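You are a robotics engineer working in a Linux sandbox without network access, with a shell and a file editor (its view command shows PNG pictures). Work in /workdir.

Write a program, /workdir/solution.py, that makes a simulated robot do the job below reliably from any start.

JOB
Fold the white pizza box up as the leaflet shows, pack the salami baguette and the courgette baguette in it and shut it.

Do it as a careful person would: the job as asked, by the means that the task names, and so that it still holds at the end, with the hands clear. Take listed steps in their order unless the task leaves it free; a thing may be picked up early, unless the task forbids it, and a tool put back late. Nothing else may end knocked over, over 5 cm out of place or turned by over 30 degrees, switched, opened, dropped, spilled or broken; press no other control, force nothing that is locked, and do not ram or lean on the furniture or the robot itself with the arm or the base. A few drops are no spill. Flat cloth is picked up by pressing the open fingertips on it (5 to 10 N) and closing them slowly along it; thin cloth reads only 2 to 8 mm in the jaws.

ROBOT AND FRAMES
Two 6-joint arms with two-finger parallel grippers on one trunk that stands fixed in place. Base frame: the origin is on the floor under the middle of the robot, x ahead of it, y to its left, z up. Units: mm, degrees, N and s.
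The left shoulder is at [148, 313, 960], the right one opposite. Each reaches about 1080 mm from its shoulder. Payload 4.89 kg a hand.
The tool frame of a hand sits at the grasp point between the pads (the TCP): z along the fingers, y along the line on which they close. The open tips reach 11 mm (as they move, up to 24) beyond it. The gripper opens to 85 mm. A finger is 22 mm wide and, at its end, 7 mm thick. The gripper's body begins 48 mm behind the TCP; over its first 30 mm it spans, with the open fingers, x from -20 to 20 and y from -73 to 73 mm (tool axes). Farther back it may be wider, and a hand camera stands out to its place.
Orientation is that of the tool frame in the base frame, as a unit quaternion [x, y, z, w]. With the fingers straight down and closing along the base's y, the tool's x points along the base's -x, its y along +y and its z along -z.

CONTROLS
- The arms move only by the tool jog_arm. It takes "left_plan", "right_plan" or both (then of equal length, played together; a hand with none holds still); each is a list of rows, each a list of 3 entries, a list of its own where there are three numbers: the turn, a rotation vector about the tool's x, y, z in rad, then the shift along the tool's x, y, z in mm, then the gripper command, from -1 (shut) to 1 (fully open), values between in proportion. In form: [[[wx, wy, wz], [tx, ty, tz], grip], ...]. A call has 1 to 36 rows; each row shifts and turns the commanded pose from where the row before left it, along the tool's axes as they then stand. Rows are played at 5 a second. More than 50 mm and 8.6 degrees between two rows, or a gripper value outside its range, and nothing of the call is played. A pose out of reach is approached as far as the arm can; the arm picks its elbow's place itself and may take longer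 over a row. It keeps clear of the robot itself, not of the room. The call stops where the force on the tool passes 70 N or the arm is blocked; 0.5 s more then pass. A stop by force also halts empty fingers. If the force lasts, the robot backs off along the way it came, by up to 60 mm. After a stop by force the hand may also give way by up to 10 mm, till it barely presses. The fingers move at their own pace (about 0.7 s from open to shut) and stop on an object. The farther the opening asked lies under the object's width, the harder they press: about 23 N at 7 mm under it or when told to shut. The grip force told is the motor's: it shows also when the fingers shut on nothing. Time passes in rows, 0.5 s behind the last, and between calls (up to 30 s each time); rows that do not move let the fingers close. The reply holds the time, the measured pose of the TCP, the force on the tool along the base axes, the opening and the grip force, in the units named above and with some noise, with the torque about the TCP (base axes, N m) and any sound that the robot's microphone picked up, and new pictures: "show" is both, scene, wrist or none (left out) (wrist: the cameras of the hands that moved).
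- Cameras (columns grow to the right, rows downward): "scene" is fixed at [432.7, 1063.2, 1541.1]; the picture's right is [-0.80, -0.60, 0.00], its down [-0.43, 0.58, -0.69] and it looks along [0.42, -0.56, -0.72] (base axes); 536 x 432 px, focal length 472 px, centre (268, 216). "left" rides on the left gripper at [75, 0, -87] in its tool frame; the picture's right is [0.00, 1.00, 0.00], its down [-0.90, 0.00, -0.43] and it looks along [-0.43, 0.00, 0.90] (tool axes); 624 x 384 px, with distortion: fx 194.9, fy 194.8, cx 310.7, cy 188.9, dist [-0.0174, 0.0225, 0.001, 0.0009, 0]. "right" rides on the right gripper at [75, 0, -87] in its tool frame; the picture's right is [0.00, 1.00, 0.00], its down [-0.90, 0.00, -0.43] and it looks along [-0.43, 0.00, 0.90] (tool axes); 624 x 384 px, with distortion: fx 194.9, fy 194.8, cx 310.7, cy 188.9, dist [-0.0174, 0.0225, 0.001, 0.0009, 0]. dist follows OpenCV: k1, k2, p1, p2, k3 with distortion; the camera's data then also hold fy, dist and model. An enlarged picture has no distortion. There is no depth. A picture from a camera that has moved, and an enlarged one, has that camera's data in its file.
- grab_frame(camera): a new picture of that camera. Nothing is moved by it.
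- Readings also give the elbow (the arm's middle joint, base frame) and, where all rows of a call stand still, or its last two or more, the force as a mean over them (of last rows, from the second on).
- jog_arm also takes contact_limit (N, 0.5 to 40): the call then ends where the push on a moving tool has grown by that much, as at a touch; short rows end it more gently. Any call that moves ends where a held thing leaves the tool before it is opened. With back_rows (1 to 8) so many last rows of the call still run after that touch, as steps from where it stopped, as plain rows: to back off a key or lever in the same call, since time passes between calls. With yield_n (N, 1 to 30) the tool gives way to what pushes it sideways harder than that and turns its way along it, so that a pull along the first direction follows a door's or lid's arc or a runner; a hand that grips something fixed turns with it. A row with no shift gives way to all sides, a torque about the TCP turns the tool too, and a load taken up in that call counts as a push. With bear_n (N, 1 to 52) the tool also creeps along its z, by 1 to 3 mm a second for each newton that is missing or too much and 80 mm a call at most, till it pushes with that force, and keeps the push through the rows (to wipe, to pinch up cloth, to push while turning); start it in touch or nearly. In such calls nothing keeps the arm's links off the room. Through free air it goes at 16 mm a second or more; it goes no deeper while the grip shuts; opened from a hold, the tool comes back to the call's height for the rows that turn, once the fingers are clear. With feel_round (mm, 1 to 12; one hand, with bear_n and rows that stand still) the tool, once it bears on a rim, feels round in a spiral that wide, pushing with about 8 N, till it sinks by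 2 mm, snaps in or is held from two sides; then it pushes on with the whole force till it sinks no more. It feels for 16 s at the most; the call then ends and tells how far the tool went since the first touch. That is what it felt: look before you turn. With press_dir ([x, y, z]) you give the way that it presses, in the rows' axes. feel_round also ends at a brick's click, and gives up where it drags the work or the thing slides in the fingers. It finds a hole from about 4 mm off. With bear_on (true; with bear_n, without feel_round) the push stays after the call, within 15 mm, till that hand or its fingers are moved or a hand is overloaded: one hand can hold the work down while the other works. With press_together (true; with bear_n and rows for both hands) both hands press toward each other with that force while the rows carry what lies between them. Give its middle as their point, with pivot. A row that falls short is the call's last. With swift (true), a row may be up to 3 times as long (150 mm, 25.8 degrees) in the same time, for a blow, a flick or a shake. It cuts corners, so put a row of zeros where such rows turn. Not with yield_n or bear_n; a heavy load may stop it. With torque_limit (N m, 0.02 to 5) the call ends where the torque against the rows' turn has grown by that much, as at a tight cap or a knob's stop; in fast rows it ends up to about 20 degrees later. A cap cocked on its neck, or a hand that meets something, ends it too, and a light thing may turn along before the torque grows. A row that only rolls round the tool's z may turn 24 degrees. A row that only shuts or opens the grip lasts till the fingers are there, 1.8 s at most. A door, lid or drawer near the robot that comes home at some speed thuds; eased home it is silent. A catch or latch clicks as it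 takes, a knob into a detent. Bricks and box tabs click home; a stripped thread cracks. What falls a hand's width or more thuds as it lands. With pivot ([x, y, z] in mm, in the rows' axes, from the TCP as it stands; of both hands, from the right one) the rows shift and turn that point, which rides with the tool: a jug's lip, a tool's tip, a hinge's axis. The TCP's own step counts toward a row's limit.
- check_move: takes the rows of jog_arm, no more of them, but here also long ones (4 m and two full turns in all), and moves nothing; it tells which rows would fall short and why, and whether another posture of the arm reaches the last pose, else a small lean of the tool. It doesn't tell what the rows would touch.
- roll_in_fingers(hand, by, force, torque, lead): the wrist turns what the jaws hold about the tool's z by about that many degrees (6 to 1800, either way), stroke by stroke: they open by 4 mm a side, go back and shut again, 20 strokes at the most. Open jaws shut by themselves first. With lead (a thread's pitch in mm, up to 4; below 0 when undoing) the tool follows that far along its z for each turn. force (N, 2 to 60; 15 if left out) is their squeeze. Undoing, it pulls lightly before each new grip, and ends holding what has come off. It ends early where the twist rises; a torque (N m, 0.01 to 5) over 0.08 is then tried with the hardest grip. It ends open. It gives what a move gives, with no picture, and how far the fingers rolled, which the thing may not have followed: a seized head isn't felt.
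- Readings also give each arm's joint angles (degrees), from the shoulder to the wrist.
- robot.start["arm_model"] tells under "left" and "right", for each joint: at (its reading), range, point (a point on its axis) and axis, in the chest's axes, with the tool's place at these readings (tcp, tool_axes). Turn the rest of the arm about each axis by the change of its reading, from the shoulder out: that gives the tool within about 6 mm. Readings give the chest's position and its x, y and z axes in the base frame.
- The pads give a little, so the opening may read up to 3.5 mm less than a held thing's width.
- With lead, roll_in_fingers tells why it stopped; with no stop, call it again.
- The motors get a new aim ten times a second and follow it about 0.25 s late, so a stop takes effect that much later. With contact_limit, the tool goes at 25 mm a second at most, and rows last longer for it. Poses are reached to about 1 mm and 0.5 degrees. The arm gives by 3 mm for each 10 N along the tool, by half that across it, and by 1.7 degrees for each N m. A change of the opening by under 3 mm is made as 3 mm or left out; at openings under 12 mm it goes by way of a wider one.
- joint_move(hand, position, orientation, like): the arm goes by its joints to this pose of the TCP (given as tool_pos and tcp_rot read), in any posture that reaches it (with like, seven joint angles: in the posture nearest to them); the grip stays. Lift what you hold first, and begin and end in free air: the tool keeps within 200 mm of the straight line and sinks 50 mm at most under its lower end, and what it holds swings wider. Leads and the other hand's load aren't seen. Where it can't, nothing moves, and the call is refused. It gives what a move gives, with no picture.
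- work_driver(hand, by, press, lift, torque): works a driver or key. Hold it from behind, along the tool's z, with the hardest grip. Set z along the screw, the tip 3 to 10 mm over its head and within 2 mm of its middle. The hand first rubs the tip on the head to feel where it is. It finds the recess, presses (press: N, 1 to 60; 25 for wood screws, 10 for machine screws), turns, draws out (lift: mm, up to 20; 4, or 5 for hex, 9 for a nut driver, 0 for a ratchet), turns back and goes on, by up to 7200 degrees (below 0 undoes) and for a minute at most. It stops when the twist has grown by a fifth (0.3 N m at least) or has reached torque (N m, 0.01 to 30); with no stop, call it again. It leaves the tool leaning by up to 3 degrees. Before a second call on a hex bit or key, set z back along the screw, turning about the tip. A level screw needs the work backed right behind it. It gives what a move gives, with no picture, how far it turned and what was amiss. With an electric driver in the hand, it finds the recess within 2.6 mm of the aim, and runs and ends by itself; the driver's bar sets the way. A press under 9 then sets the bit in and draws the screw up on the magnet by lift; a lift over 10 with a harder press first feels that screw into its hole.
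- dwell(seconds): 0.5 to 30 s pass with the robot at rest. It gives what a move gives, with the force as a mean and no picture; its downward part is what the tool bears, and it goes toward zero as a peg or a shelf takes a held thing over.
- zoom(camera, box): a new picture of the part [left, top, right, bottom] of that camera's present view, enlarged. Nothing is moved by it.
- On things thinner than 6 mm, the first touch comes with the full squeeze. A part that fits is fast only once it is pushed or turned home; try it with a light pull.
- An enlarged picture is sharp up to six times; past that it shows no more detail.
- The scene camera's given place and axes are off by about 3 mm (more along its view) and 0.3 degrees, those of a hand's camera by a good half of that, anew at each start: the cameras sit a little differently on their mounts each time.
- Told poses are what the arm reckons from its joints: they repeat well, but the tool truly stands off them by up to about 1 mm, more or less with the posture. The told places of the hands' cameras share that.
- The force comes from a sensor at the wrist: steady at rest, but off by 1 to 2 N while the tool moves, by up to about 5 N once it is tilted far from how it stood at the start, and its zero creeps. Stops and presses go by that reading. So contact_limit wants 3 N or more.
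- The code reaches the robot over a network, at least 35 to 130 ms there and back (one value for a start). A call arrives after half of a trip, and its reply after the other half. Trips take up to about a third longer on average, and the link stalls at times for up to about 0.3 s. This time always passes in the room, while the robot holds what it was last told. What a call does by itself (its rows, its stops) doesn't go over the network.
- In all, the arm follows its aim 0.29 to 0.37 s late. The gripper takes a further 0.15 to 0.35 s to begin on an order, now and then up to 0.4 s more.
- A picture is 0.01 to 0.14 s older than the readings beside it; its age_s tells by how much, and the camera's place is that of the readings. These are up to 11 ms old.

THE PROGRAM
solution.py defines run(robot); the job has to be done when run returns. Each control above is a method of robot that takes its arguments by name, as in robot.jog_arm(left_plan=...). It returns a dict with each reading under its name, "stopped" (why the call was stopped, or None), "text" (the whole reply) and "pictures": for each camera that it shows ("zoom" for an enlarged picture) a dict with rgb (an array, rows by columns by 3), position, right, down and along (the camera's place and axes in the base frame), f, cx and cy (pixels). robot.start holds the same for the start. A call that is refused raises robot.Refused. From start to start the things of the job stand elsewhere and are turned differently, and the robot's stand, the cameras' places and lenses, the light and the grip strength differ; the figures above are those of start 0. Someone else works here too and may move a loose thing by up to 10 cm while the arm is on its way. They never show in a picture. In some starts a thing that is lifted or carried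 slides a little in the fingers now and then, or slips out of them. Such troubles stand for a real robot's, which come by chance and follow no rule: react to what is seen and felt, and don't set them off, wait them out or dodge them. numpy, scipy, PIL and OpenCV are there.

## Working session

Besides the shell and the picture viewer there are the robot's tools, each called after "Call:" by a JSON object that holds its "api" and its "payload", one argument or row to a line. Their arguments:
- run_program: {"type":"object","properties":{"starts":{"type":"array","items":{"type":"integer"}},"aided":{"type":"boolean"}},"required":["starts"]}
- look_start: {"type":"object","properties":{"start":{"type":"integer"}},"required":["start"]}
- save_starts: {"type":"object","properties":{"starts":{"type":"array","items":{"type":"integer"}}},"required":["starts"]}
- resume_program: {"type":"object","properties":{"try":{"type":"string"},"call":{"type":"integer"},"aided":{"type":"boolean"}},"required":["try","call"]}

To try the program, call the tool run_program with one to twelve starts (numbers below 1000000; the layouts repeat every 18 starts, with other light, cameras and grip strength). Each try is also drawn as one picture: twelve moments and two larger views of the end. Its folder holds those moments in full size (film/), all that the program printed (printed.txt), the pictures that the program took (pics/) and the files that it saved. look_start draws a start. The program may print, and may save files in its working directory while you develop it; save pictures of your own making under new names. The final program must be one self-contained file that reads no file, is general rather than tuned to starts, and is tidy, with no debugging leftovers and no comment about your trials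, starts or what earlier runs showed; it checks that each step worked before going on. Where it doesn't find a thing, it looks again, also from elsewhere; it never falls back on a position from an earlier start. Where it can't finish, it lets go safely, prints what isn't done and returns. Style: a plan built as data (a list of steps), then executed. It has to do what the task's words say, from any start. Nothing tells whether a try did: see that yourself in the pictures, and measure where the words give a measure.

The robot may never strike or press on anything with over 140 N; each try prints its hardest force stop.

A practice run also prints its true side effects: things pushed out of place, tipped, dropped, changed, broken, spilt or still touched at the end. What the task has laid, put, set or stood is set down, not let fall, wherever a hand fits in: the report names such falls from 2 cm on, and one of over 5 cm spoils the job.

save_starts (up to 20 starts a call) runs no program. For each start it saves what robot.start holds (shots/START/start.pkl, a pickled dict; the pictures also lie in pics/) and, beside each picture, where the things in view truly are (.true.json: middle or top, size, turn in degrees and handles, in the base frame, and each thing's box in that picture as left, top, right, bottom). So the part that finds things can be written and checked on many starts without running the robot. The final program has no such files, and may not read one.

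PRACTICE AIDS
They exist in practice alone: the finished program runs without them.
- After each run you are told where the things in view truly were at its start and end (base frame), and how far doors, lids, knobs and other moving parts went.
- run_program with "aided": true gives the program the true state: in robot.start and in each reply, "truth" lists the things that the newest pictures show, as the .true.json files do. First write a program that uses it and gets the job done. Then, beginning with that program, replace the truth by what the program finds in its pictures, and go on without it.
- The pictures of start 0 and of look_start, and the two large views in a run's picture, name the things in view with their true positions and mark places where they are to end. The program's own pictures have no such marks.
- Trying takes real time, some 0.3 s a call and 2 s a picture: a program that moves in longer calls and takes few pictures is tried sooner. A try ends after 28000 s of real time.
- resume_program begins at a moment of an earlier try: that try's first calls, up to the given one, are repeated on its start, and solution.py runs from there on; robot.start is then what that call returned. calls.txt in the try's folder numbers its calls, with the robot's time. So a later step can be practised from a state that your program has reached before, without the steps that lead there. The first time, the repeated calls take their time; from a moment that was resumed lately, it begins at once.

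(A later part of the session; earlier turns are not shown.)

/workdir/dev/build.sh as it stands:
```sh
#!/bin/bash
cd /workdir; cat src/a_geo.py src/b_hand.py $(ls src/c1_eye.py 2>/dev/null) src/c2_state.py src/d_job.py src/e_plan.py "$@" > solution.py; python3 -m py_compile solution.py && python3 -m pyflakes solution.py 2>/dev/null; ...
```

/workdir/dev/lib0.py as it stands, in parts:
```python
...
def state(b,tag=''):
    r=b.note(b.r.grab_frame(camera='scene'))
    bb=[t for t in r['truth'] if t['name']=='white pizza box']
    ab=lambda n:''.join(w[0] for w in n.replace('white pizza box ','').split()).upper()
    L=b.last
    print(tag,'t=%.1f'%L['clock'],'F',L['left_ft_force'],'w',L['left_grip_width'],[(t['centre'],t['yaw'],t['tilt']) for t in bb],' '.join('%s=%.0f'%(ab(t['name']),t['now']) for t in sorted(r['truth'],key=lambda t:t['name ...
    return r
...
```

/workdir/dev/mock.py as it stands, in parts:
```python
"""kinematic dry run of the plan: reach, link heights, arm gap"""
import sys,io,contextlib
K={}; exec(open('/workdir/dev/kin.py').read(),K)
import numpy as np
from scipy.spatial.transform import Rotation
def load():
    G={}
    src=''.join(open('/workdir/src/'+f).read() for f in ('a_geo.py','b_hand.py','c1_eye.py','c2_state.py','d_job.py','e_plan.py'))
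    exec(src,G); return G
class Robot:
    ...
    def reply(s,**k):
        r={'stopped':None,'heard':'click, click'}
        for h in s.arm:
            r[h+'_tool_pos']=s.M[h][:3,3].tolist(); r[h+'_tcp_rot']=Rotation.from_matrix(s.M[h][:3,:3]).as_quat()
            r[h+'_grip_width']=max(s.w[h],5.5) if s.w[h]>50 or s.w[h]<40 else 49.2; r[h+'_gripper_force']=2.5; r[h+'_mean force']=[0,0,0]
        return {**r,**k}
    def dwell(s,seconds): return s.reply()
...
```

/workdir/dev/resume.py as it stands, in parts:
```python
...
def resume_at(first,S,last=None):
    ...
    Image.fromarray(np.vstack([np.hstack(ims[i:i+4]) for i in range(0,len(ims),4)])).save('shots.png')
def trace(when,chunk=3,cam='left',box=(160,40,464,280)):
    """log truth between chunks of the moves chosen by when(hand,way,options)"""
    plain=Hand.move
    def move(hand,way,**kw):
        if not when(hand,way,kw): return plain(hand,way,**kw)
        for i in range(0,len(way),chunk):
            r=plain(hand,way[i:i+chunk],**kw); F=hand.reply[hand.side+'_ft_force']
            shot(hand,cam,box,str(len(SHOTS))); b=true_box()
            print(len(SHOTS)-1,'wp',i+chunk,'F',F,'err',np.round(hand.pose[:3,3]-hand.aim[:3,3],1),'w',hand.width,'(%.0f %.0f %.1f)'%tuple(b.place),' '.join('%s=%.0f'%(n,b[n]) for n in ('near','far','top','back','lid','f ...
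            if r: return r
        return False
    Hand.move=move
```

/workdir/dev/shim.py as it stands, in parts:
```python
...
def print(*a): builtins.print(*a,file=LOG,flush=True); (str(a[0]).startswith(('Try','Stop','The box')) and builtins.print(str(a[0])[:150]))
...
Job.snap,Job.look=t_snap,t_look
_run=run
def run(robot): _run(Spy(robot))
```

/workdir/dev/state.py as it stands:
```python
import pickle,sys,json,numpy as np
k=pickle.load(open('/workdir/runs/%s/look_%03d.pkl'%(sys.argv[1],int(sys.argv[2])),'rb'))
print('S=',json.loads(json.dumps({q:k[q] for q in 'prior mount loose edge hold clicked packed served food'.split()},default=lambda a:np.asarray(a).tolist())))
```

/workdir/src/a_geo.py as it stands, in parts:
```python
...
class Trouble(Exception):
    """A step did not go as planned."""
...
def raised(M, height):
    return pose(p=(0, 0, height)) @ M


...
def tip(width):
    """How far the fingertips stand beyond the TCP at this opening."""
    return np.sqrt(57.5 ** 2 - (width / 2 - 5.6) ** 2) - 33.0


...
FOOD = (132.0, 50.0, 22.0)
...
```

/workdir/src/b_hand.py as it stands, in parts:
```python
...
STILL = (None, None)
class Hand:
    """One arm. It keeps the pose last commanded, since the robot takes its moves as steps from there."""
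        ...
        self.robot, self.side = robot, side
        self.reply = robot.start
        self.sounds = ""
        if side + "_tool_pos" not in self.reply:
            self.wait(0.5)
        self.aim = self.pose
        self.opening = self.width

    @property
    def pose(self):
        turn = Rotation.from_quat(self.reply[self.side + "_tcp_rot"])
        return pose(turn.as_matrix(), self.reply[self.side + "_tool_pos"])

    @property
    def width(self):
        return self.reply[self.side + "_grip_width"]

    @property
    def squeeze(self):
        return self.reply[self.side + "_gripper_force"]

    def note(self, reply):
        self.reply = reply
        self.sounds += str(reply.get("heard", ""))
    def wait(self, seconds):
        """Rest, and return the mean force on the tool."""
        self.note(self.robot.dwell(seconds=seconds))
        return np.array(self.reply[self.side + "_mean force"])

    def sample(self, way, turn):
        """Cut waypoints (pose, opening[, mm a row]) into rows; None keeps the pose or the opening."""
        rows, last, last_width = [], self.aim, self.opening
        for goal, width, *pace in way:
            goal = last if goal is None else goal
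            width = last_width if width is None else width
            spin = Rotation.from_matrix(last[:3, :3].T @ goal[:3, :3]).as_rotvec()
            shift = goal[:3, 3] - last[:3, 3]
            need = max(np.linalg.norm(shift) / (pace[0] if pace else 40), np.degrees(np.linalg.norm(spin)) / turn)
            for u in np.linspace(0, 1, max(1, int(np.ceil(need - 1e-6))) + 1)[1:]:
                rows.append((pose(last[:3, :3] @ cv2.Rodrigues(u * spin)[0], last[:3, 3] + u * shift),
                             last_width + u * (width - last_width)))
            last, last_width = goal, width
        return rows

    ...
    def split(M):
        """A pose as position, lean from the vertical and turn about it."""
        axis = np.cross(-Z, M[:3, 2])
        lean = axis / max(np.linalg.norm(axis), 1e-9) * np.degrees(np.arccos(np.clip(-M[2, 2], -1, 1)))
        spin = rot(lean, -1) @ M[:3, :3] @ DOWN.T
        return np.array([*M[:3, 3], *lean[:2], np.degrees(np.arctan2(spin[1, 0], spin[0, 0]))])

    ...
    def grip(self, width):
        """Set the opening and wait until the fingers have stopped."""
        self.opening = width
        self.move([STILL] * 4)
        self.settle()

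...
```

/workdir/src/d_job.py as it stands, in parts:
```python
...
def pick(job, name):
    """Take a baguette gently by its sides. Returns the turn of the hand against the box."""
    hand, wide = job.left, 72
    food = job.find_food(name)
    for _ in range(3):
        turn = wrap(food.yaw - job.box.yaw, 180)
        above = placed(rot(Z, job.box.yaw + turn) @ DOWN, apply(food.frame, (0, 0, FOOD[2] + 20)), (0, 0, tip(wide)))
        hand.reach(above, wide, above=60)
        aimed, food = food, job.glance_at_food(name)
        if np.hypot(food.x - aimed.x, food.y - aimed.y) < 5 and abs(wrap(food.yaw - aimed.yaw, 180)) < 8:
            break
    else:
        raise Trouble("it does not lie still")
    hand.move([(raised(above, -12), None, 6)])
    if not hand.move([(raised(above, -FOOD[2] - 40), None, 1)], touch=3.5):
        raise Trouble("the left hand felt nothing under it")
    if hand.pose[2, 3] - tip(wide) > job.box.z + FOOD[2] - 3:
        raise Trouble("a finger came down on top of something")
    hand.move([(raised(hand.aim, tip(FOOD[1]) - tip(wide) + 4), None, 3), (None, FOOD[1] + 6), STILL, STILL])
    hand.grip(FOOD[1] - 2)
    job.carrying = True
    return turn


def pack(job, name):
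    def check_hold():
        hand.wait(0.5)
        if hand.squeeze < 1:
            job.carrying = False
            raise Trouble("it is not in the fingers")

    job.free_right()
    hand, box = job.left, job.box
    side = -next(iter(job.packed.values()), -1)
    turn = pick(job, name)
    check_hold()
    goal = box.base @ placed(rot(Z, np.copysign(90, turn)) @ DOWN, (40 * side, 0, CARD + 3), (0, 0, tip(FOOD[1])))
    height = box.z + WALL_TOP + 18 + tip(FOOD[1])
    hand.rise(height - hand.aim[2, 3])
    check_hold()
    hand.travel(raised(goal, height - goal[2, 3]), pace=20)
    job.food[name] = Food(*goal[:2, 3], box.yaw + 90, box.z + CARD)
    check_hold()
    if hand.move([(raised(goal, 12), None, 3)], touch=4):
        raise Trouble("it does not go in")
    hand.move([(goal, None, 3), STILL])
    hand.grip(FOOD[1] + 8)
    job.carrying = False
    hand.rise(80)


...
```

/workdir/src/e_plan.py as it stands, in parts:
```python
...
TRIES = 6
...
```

View /tmp/a.png

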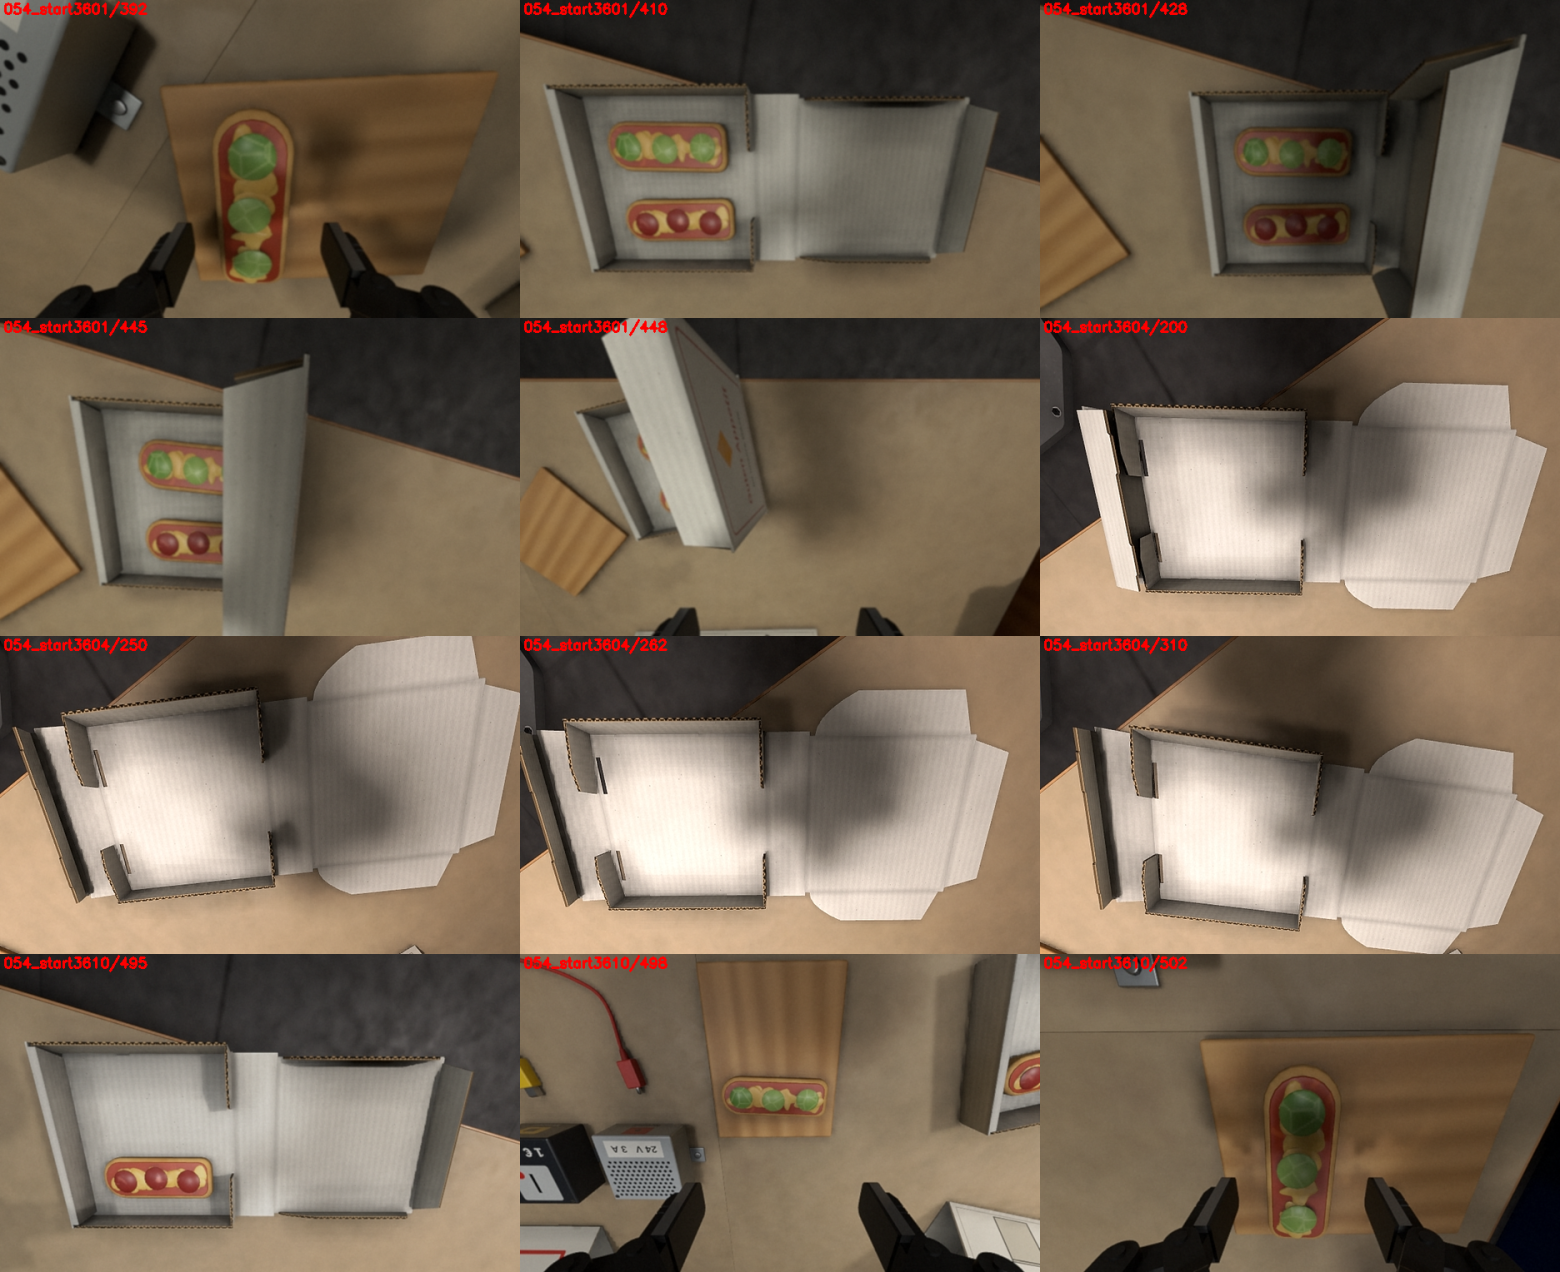

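```bash
cd /workdir; python3 - <<'E'
import pickle,json,glob
for s in range(18):
    T={}
    for f in glob.glob('shots/%d/**/*.true.json'%s,recursive=True):
        j=json.load(open(f)); j=j if isinstance(j,list) else j.get('things',j)
        for t in j: T[t['name']]=t
    print(s,[T[n].get('size') for n in ('salami baguette','courgette baguette','white pizza box','white pizza box inner wall','white pizza box lid flap') if n in T])
print(T['salami baguette'])
E
grep "\] w " runs/054_start3610/log.txt | awk '{printf "%s/%s ", $3,$4}'; sed -n 176,200p runs/054_start3604/calls.txt | tr '\n' ';'; echo; sed -n 410,428p runs/054_start3601/calls.txt | tr '\n' ';'
```

```text
0 [[132.0, 50.0, 22.0], [132.0, 50.0, 22.0], [183.0, 193.0, 3.0]]
1 [[132.0, 50.0, 22.0], [132.0, 50.0, 22.0], [183.0, 193.0, 3.0], None]
2 [[132.0, 50.0, 22.0], [132.0, 50.0, 22.0], [183.0, 193.0, 3.0], None]
3 [[132.0, 50.0, 22.0], [132.0, 50.0, 22.0], [183.0, 193.0, 3.0]]
4 [[132.0, 50.0, 22.0], [132.0, 50.0, 22.0], [183.0, 193.0, 3.0]]
5 [[132.0, 50.0, 22.0], [132.0, 50.0, 22.0], [183.0, 193.0, 3.0], None]
6 [[132.0, 50.0, 22.0], [132.0, 50.0, 22.0], [183.0, 193.0, 3.0]]
7 [[132.0, 50.0, 22.0], [132.0, 50.0, 22.0], [183.0, 193.0, 3.0], None]
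8 [[132.0, 50.0, 22.0], [132.0, 50.0, 22.0], [183.0, 193.0, 3.0], None]
9 [[132.0, 50.0, 22.0], [132.0, 50.0, 22.0], [183.0, 193.0, 3.0], None]
10 [[132.0, 50.0, 22.0], [132.0, 50.0, 22.0], [183.0, 193.0, 3.0], None]
11 [[132.0, 50.0, 22.0], [132.0, 50.0, 22.0], [183.0, 193.0, 3.0], None]
12 [[132.0, 50.0, 22.0], [132.0, 50.0, 22.0], [183.0, 193.0, 3.0]]
13 [[132.0, 50.0, 22.0], [132.0, 50.0, 22.0], [183.0, 193.0, 3.0]]
14 [[132.0, 50.0, 22.0], [132.0, 50.0, 22.0], [183.0, 193.0, 3.0], None]
15 [[132.0, 50.0, 22.0], [132.0, 50.0, 22.0], [183.0, 193.0, 3.0], None]
16 [[132.0, 50.0, 22.0], [132.0, 50.0, 22.0], [183.0, 193.0, 3.0], None]
17 [[132.0, 50.0, 22.0], [132.0, 50.0, 22.0], [183.0, 193.0, 3.0]]
{'name': 'salami baguette', 'centre': [811.0, 115.0, 763.0], 'size': [132.0, 50.0, 22.0], 'yaw': -26.0, 'tilt': 0, 'foot_top_z': [752.0, 774.0], 'box': [126, 225, 158, 271]}
48.4/1.5 48.4/2.3 48.4/1.7 48.4/1.9 47.5/0.6 47.5/0.4 48.4/0.1 48.4/0.3 48.4/0.6 48.4/0.2 48.4/0.1 48.4/0.0 48.4/0.3 48.4/0.4 48.4/0.1 48.4/0.1 176 440.5 s zoom;177 444.4 s jog_arm;178 445.8 s jog_arm;179 449.8 s jog_arm;180 451.5 s jog_arm;181 456.0 s jog_arm;182 457.3 s jog_arm;183 463.9 s jog_arm;184 465.9 s jog_arm;185 467.4 s jog_arm;186 469.4 s jog_arm;187 471.5 s jog_arm;188 476.9 s jog_arm;189 478.0 s dwell;190 479.0 s dwell;191 480.1 s dwell;192 481.1 s dwell;193 483.4 s jog_arm;194 484.4 s dwell;195 486.5 s jog_arm;196 488.1 s jog_arm;197 492.2 s jog_arm;198 494.8 s jog_arm;199 495.9 s dwell;200 495.9 s zoom;
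410 967.1 s zoom;411 971.2 s jog_arm;412 973.3 s jog_arm;413 974.3 s jog_arm;414 978.9 s jog_arm;415 981.0 s jog_arm;416 988.9 s jog_arm;417 996.7 s jog_arm;418 998.0 s jog_arm;419 1002.7 s jog_arm;420 1005.5 s jog_arm;421 1007.4 s jog_arm;422 1008.4 s dwell;423 1010.4 s jog_arm;424 1012.1 s jog_arm;425 1016.7 s jog_arm;426 1019.6 s jog_arm;427 1020.7 s dwell;428 1020.7 s zoom;
```

```bash
cd /workdir; python3 - <<'E'
def rep(a,b):
    global s
    assert s.count(a)==1,a
    s=s.replace(a,b)
p='src/d_job.py'; s=open(p).read()
rep('''    hand.move([(raised(hand.aim, tip(FOOD[1]) - tip(wide) + 4), None, 3), (None, FOOD[1] + 6), STILL, STILL])
    hand.grip(FOOD[1] - 2)
    job.carrying = True
    return turn
''','''    hand.move([(raised(hand.aim, tip(FOOD[1]) - tip(wide) + 4), None, 3)])
    for width in FOOD[1] - np.arange(1, 9):
        hand.grip(width + 5)
        hand.grip(width)
        if hand.squeeze() > 2:
            job.carrying = True
            return turn
    raise Trouble("the fingers felt nothing between them")
''')
rep('''        hand.wait(0.5)
        if hand.squeeze < 1:''','''        if hand.squeeze() < 0.8:''')
rep('''    turn = pick(job, name)
    check_hold()
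''','''    turn = pick(job, name)
''')
open(p,'w').write(s)
p='src/b_hand.py'; s=open(p).read()
rep('''    @property
    def squeeze(self):
        return self.reply[self.side + "_gripper_force"]

''','')
rep('''    def sample(self, way, turn):''','''    def squeeze(self):
        """The grip force, as the mean of a few readings."""
        return np.mean([self.robot.dwell(seconds=0.5)[self.side + "_gripper_force"] for _ in range(3)])

    def sample(self, way, turn):''')
open(p,'w').write(s)
p='dev/shim.py'; s=open(p).read()
rep('''_run=run
''','''_expect=Hand.expect
def t_expect(h,lo,hi,what): print('   [%d] holds'%h.robot.n,h.side,what,h.width); _expect(h,lo,hi,what)
Hand.expect=t_expect
_run=run
''')
open(p,'w').write(s)
s=open('dev/resume.py').read()
s+='''
import sys
CASES={}
def caller(*names): return lambda h,w,k: any(sys._getframe(i).f_code.co_name in names for i in (2,3))
_run2=run
def run(robot):
    c=robot.start['clock']; CASES[min(CASES,key=lambda t:abs(t-c))](); _run2(robot)
'''
s=s.replace("('near','far','top','back','lid','flap','near wing','far wing')","names").replace("box=(160,40,464,280)):","box=(160,40,464,280),names=('back','lid','flap','near wing','far wing')):")
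open('dev/resume.py','w').write(s)
s=open('dev/state.py').read().replace("print('S=',","print('S%s_%s='%(sys.argv[1].split('start')[1],sys.argv[2]),"); open('dev/state.py','w').write(s)
E
(python3 dev/state.py 054_start3604 176; python3 dev/state.py 054_start3601 410; python3 dev/state.py 054_start3610 399; python3 dev/state.py 054_start3604 200;  python3 dev/state.py 054_start3601 428) > /tmp/s.py; cat > /tmp/r.py <<'E'
def a():
    global TRIES; TRIES=1
    resume_at('roll it over',S3604_176,last='roll it over')
    trace(lambda h,w,k: h.side=='left' and len(w)==24 and sys._getframe(2).f_code.co_name=='roll_front_wall',chunk=4,names=('front','top','inner','near','far','near front ear','far front ear'))
def b():
    global TRIES; TRIES=1
    resume_at('shut the lid',S3601_410,last='shut the lid')
    trace(lambda h,w,k: h.side=='left' and sys._getframe(2).f_code.co_name in ('shut_lid','follow') and len(w)>5,chunk=5,box=(100,20,524,330))
def c():
    resume_at('pack the cour',S3610_399)
CASES.update({440:a,967.1:b,966.6:c})
E
sed -n 399p runs/054_start3610/calls.txt; dev/build.sh dev/shim.py dev/resume.py /tmp/s.py /tmp/r.py
```

```text
399 967.0 s zoom
```

Call:
{"api": "resume_program", "payload": {
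  "try": "054_start3604",
  "call": 176,
  "aided": true
}}

```text
start 3604: the program ran to its end; ended at 506 s after 39 calls; force stops 0; side effects: none; picture: runs/055_start3604/film.png
truly, at the start (base frame, mm): white pizza box middle [746.0, 513.0, 741.0], turned -9.0 degrees; salami baguette middle [791.0, 159.0, 763.0], turned -55.0 degrees; white pizza box inside top [747.0, 515.0, 743.0], turned -9.0 degrees; courgette baguette middle [871.0, 205.0, 763.0], turned -63.0 degrees; red plug middle [756.0, -58.0, 747.0], turned -81.0 degrees; white pizza box left side middle [632.0, 530.0, 741.0], turned to 0.0 degrees (shut 90.0, open 0.0); white pizza box left front ear middle [614.0, 409.0, 741.0], turned to -0.0 degrees (shut 90.0, open 0.0); yellow plug middle [758.0, -198.0, 747.0], turned -81.0 degrees; white pizza box left back ear middle [650.0, 649.0, 741.0], turned to 0.0 degrees (shut 90.0, open 0.0); white pizza box front wall middle [728.0, 394.0, 741.0], turned to -0.0 degrees (shut 90.0, open 0.0); white pizza box wall top middle [724.0, 367.0, 741.0], turned to -0.0 degrees (shut 90.0, open 0.0); white pizza box inner wall middle [720.0, 340.0, 741.0], turned to 0.0 degrees (shut 90.0, open 0.0); serving board middle [830.0, 181.0, 746.0], turned -60.0 degrees; white pizza box back wall middle [764.0, 632.0, 741.0], turned to -0.0 degrees (shut 90.0, open 0.0); white pizza box left lid wing middle [678.0, 766.0, 741.0], turned to 0.0 degrees (shut 90.0, open 0.0)
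truly, at the end (base frame, mm): white pizza box middle [667.0, 527.0, 742.0], turned -32.0 degrees; salami baguette middle [791.0, 159.0, 763.0], turned -55.0 degrees; white pizza box inside top [668.0, 529.0, 743.0], turned -32.0 degrees; courgette baguette middle [871.0, 205.0, 763.0], turned -63.0 degrees; white pizza box right back ear middle [772.0, 571.0, 766.0], turned to 90.2 degrees (shut 90.0, open 0.0); white pizza box left back ear middle [662.0, 641.0, 766.0], turned to 90.2 degrees (shut 90.0, open 0.0); white pizza box right side middle [745.0, 478.0, 766.0], turned to 88.0 degrees (shut 90.0, open 0.0); white pizza box back wall middle [732.0, 629.0, 742.0], turned to -0.1 degrees (shut 90.0, open 0.0); white pizza box inner wall middle [610.0, 437.0, 798.0], turned to 75.9 degrees (shut 90.0, open 0.0); white pizza box left side middle [589.0, 577.0, 766.0], turned to 88.0 degrees (shut 90.0, open 0.0); white pizza box right front ear middle [670.0, 414.0, 767.0], turned to 88.2 degrees (shut 90.0, open 0.0); white pizza box wall top middle [599.0, 420.0, 783.0], turned to 22.2 degrees (shut 90.0, open 0.0); white pizza box lid middle [794.0, 727.0, 741.0], turned to 0.0 degrees (shut 90.0, open 0.0); white pizza box left front ear middle [564.0, 482.0, 767.0], turned to 88.2 degrees (shut 90.0, open 0.0); white pizza box right lid wing middle [885.0, 673.0, 742.0], turned to 0.3 degrees (shut 90.0, open 0.0); white pizza box front wall middle [608.0, 433.0, 761.0], turned to 52.1 degrees (shut 90.0, open 0.0)
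truly, parts that move: white pizza box left side turns from 90 (shut) to 0 (open) degrees: 0 at the start, 0 to 147 on the way, 88 at the end; white pizza box left front ear turns from 90 (shut) to 0 (open) degrees: -0 at the start, -26.1 to 151.3 on the way, 88.2 at the end; white pizza box left back ear turns from 90 (shut) to 0 (open) degrees: 0 at the start, -26.6 to 152.1 on the way, 90.2 at the end; white pizza box front wall turns from 90 (shut) to 0 (open) degrees: -0 at the start, -1.7 to 90.5 on the way, 52.1 at the end; white pizza box wall top turns from 90 (shut) to 0 (open) degrees: -0 at the start, -0.1 to 45.9 on the way, 22.2 at the end; white pizza box inner wall turns from 90 (shut) to 0 (open) degrees: 0 at the start, -0.5 to 132.7 on the way, 75.9 at the end; white pizza box back wall turns from 90 (shut) to 0 (open) degrees: -0 at the start, -1.2 to 4.5 on the way, -0.1 at the end; white pizza box left lid wing turns from 90 (shut) to 0 (open) degrees: 0 at the start, 0 to 1.4 on the way, 1.3 at the end
Trying to fold the front wall up and roll it over into its slots: the left hand holds no rolled wall: the fingers stand at 13.3 mm.
Stopped: could not fold the front wall up and roll it over into its slots. Not done: fold the front wall up and roll it over into its slots.
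```

Call:
{"api": "resume_program", "payload": {
  "try": "054_start3601",
  "call": 410,
  "aided": true
}}

```text
start 3601: the program ran to its end; ended at 1059 s after 62 calls; force stops 0; side effects: none; picture: runs/056_start3601/film.png
truly, at the start (base frame, mm): white pizza box middle [748.0, 511.0, 741.0], turned -21.0 degrees; salami baguette middle [810.0, 183.0, 763.0], turned -133.0 degrees; white pizza box inside top [749.0, 512.0, 743.0], turned -21.0 degrees; courgette baguette middle [871.0, 114.0, 763.0], turned -141.0 degrees; red plug middle [756.0, -58.0, 747.0], turned -81.0 degrees; yellow plug middle [758.0, -198.0, 747.0], turned -81.0 degrees; white pizza box left front ear middle [597.0, 437.0, 741.0], turned to -0.0 degrees (shut 90.0, open 0.0); serving board middle [840.0, 149.0, 746.0], turned -138.0 degrees; white pizza box left side middle [640.0, 551.0, 741.0], turned to 0.0 degrees (shut 90.0, open 0.0); white pizza box front wall middle [706.0, 398.0, 741.0], turned to -0.0 degrees (shut 90.0, open 0.0); white pizza box wall top middle [696.0, 372.0, 741.0], turned to -0.0 degrees (shut 90.0, open 0.0); white pizza box inner wall middle [686.0, 347.0, 741.0], turned to 0.0 degrees (shut 90.0, open 0.0); white pizza box left back ear middle [683.0, 664.0, 741.0], turned to 0.0 degrees (shut 90.0, open 0.0)
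truly, at the end (base frame, mm): white pizza box middle [706.0, 456.0, 741.0], turned 13.0 degrees; white pizza box inside top [706.0, 458.0, 743.0], turned 13.0 degrees; white pizza box lid middle [705.0, 463.0, 786.0], turned to 94.5 degrees (shut 90.0, open 0.0); white pizza box wall top middle [728.0, 365.0, 789.0], turned to 92.7 degrees (shut 90.0, open 0.0); white pizza box right lid wing middle [788.0, 481.0, 767.0], turned to 95.7 degrees (shut 90.0, open 0.0); white pizza box right side middle [795.0, 478.0, 766.0], turned to 89.7 degrees (shut 90.0, open 0.0); white pizza box right front ear middle [789.0, 380.0, 766.0], turned to 89.6 degrees (shut 90.0, open 0.0); white pizza box right back ear middle [747.0, 562.0, 766.0], turned to 89.4 degrees (shut 90.0, open 0.0); white pizza box inner wall middle [727.0, 369.0, 766.0], turned to 86.5 degrees (shut 90.0, open 0.0); white pizza box lid flap middle [726.0, 373.0, 763.0], turned to 85.2 degrees (shut 90.0, open 0.0); white pizza box front wall middle [729.0, 362.0, 766.0], turned to 89.4 degrees (shut 90.0, open 0.0); white pizza box back wall middle [683.0, 551.0, 766.0], turned to 87.5 degrees (shut 90.0, open 0.0); white pizza box left lid wing middle [622.0, 441.0, 767.0], turned to 95.9 degrees (shut 90.0, open 0.0); white pizza box left side middle [617.0, 435.0, 766.0], turned to 89.9 degrees (shut 90.0, open 0.0); white pizza box left front ear middle [667.0, 351.0, 766.0], turned to 89.6 degrees (shut 90.0, open 0.0); white pizza box left back ear middle [622.0, 532.0, 765.0], turned to 89.4 degrees (shut 90.0, open 0.0)
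truly, parts that move: white pizza box left front ear turns from 90 (shut) to 0 (open) degrees: -0 at the start, -27.8 to 151.4 on the way, 89.6 at the end; white pizza box left side turns from 90 (shut) to 0 (open) degrees: 0 at the start, 0 to 148 on the way, 89.9 at the end; white pizza box front wall turns from 90 (shut) to 0 (open) degrees: -0 at the start, -1.7 to 90.6 on the way, 89.4 at the end; white pizza box wall top turns from 90 (shut) to 0 (open) degrees: -0 at the start, -0.4 to 94.4 on the way, 92.7 at the end; white pizza box inner wall turns from 90 (shut) to 0 (open) degrees: 0 at the start, -0.5 to 125.9 on the way, 86.5 at the end; white pizza box left back ear turns from 90 (shut) to 0 (open) degrees: 0 at the start, -28.3 to 152.3 on the way, 89.4 at the end; white pizza box back wall turns from 90 (shut) to 0 (open) degrees: -0 at the start, -1 to 90.5 on the way, 87.5 at the end; white pizza box right side turns from 90 (shut) to 0 (open) degrees: 0 at the start, 0 to 147.7 on the way, 89.7 at the end
The box is folded, packed and shut.
```

```bash
cd /workdir; cut -c1-190 runs/055_start3604/log.txt; cut -c1-170 runs/056_start3601/log.txt
```

```text
[3] t=443 (660.4 527.2 -29.6 z739.2) err -0.6 -0.8 -0.1 near=86 nfe=91 nbe=87/91 far=86 ffe=92 fbe=89 inner=43/0
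   [6] STOP stopped in row 17 (left hand): the force on the tool changed by as muc
0 wp 4 F [-0.5, 0.4, 3.4] err [ 0.9 -0.1  1.1] w 36.0 (662 528 -29.4) front=89 top=9 inner=98 near=86 far=87 near front ear=90 far front ear=90
1 wp 8 F [0.9, -0.7, 3.3] err [ 0.  -0.7  0.7] w 32.4 (662 528 -29.4) front=88 top=9 inner=112 near=86 far=87 near front ear=90 far front ear=90
2 wp 12 F [0.8, -0.8, 4.2] err [1.  0.3 1.8] w 26.4 (662 528 -29.4) front=89 top=9 inner=125 near=87 far=87 near front ear=89 far front ear=90
3 wp 16 F [1.0, 1.5, 7.1] err [1.1 0.9 3. ] w 22.0 (662 527 -29.5) front=90 top=11 inner=133 near=87 far=87 near front ear=90 far front ear=90
4 wp 20 F [2.2, 2.2, 10.8] err [2.  2.  4.9] w 20.4 (661 526 -29.5) front=90 top=17 inner=132 near=87 far=88 near front ear=90 far front ear=90
5 wp 24 F [2.5, 2.8, 10.5] err [1.9 1.2 5.1] w 17.2 (661 524 -29.5) front=90 top=30 inner=129 near=88 far=88 near front ear=90 far front ear=90
   [31] holds left rolled wall 13.3
Trying to fold the front wall up and roll it over into its slots: the left hand holds no rolled wall: the fingers stand at 13.3 mm.
[39] t=506 (666.3 527.0 -32.4 z739.4) err -0.7 -0.0 0.1 front=51 top=30/22 inner=71/76
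Stopped: could not fold the front wall up and roll it over into its slots. Not done: fold the front wall up and roll it over into its slots.
[3] t=969 (704.7 455.3 14.0 z740.0) err -1.3 1.3 0.1 flap=68 nw=97 fw=97 top=90/93 s c
0 wp 5 F [-1.4, -1.1, -0.8] err [-0.2  0.1  0.9] w 70.0 (706 454 13.9) back=8 lid=0 flap=68 near wing=97 far wing=97
1 wp 10 F [-1.2, -1.1, -1.3] err [-0.3 -0.5  0.1] w 70.0 (706 454 13.9) back=24 lid=3 flap=68 near wing=97 far wing=97
2 wp 15 F [-1.2, -1.1, -1.3] err [-0.5 -0.3  0.5] w 70.0 (706 454 13.9) back=24 lid=6 flap=68 near wing=97 far wing=97
3 wp 20 F [-0.9, -0.3, -1.3] err [-1.   0.   0.2] w 70.0 (706 454 13.5) back=24 lid=9 flap=68 near wing=97 far wing=97
4 wp 25 F [-0.5, 0.6, -0.4] err [-1.  -0.8  0.2] w 70.0 (707 454 13.5) back=24 lid=11 flap=68 near wing=97 far wing=97
5 wp 30 F [0.1, 0.2, -0.4] err [-1.6 -0.9  0.4] w 70.0 (707 454 13.5) back=24 lid=12 flap=68 near wing=97 far wing=97
6 wp 5 F [-0.7, -0.2, 0.6] err [-1.8 -0.8  0.1] w 80.4 (707 454 13.5) back=24 lid=13 flap=68 near wing=97 far wing=97
7 wp 10 F [-0.9, 0.0, 0.5] err [-1.4 -0.7 -0.4] w 84.4 (707 454 13.5) back=24 lid=21 flap=68 near wing=97 far wing=97
8 wp 15 F [-1.8, -0.7, 0.7] err [-1.  -0.4 -0.4] w 84.4 (707 454 13.3) back=90 lid=29 flap=68 near wing=97 far wing=97
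9 wp 20 F [-1.2, 0.5, -0.1] err [-1.1 -0.4 -0.7] w 84.4 (707 454 13.3) back=90 lid=44 flap=68 near wing=97 far wing=97
10 wp 25 F [-1.6, 0.1, 0.4] err [-1.2 -0.7  0.1] w 84.4 (707 454 13.3) back=90 lid=57 flap=68 near wing=97 far wing=97
11 wp 30 F [0.0, -1.3, 0.8] err [-1.6 -0.7 -0.1] w 73.6 (707 454 13.3) back=90 lid=58 flap=68 near wing=97 far wing=97
12 wp 35 F [-0.1, -1.4, 0.4] err [-1.7 -0.8 -0.3] w 73.6 (707 454 13.3) back=90 lid=58 flap=68 near wing=97 far wing=97
13 wp 5 F [0.4, -1.1, 0.4] err [-1.3 -1.  -0.1] w 68.0 (707 454 13.3) back=88 lid=64 flap=77 near wing=97 far wing=97
14 wp 10 F [0.1, -1.9, 0.7] err [-1.3 -0.9 -0.1] w 62.4 (707 454 13.5) back=84 lid=70 flap=85 near wing=97 far wing=97
15 wp 15 F [-0.1, -2.3, 0.6] err [-1.2 -1.3 -0. ] w 59.6 (707 454 13.5) back=85 lid=73 flap=96 near wing=97 far wing=96
16 wp 20 F [2.0, -2.8, 1.5] err [-1.1 -1.4  0.3] w 53.2 (707 454 13.9) back=85 lid=76 flap=112 near wing=96 far wing=96
17 wp 25 F [2.3, -2.2, 0.8] err [-1.  -2.1 -0.1] w 53.2 (706 454 13.9) back=86 lid=80 flap=112 near wing=96 far wing=96
18 wp 30 F [1.1, -3.2, 1.4] err [-1.3 -2.   0.3] w 53.2 (706 455 13.9) back=86 lid=84 flap=111 near wing=96 far wing=96
19 wp 5 F [-0.1, 0.1, -0.5] err [-1.1 -1.1 -0.4] w 80.4 (706 455 13.9) back=87 lid=84 flap=98 near wing=96 far wing=96
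20 wp 10 F [0.4, 0.6, -0.6] err [-1.3 -1.1  0.3] w 85.3 (706 455 13.9) back=87 lid=84 flap=98 near wing=96 far wing=96
21 wp 5 F [0.3, -0.3, -0.6] err [-1.3 -1.3 -0.1] w 85.3 (706 456 13.3) back=87 lid=92 flap=88 near wing=96 far wing=96
22 wp 10 F [-0.3, -0.8, 1.2] err [-1.6 -1.1  0.5] w 85.3 (706 456 13.3) back=87 lid=92 flap=87 near wing=96 far wing=96
[62] t=1059 (704.6 457.1 13.7 z740.0) err -1.4 1.1 0.3 back=87 lid=95 top=90/93 s c
The box is folded, packed and shut.
```

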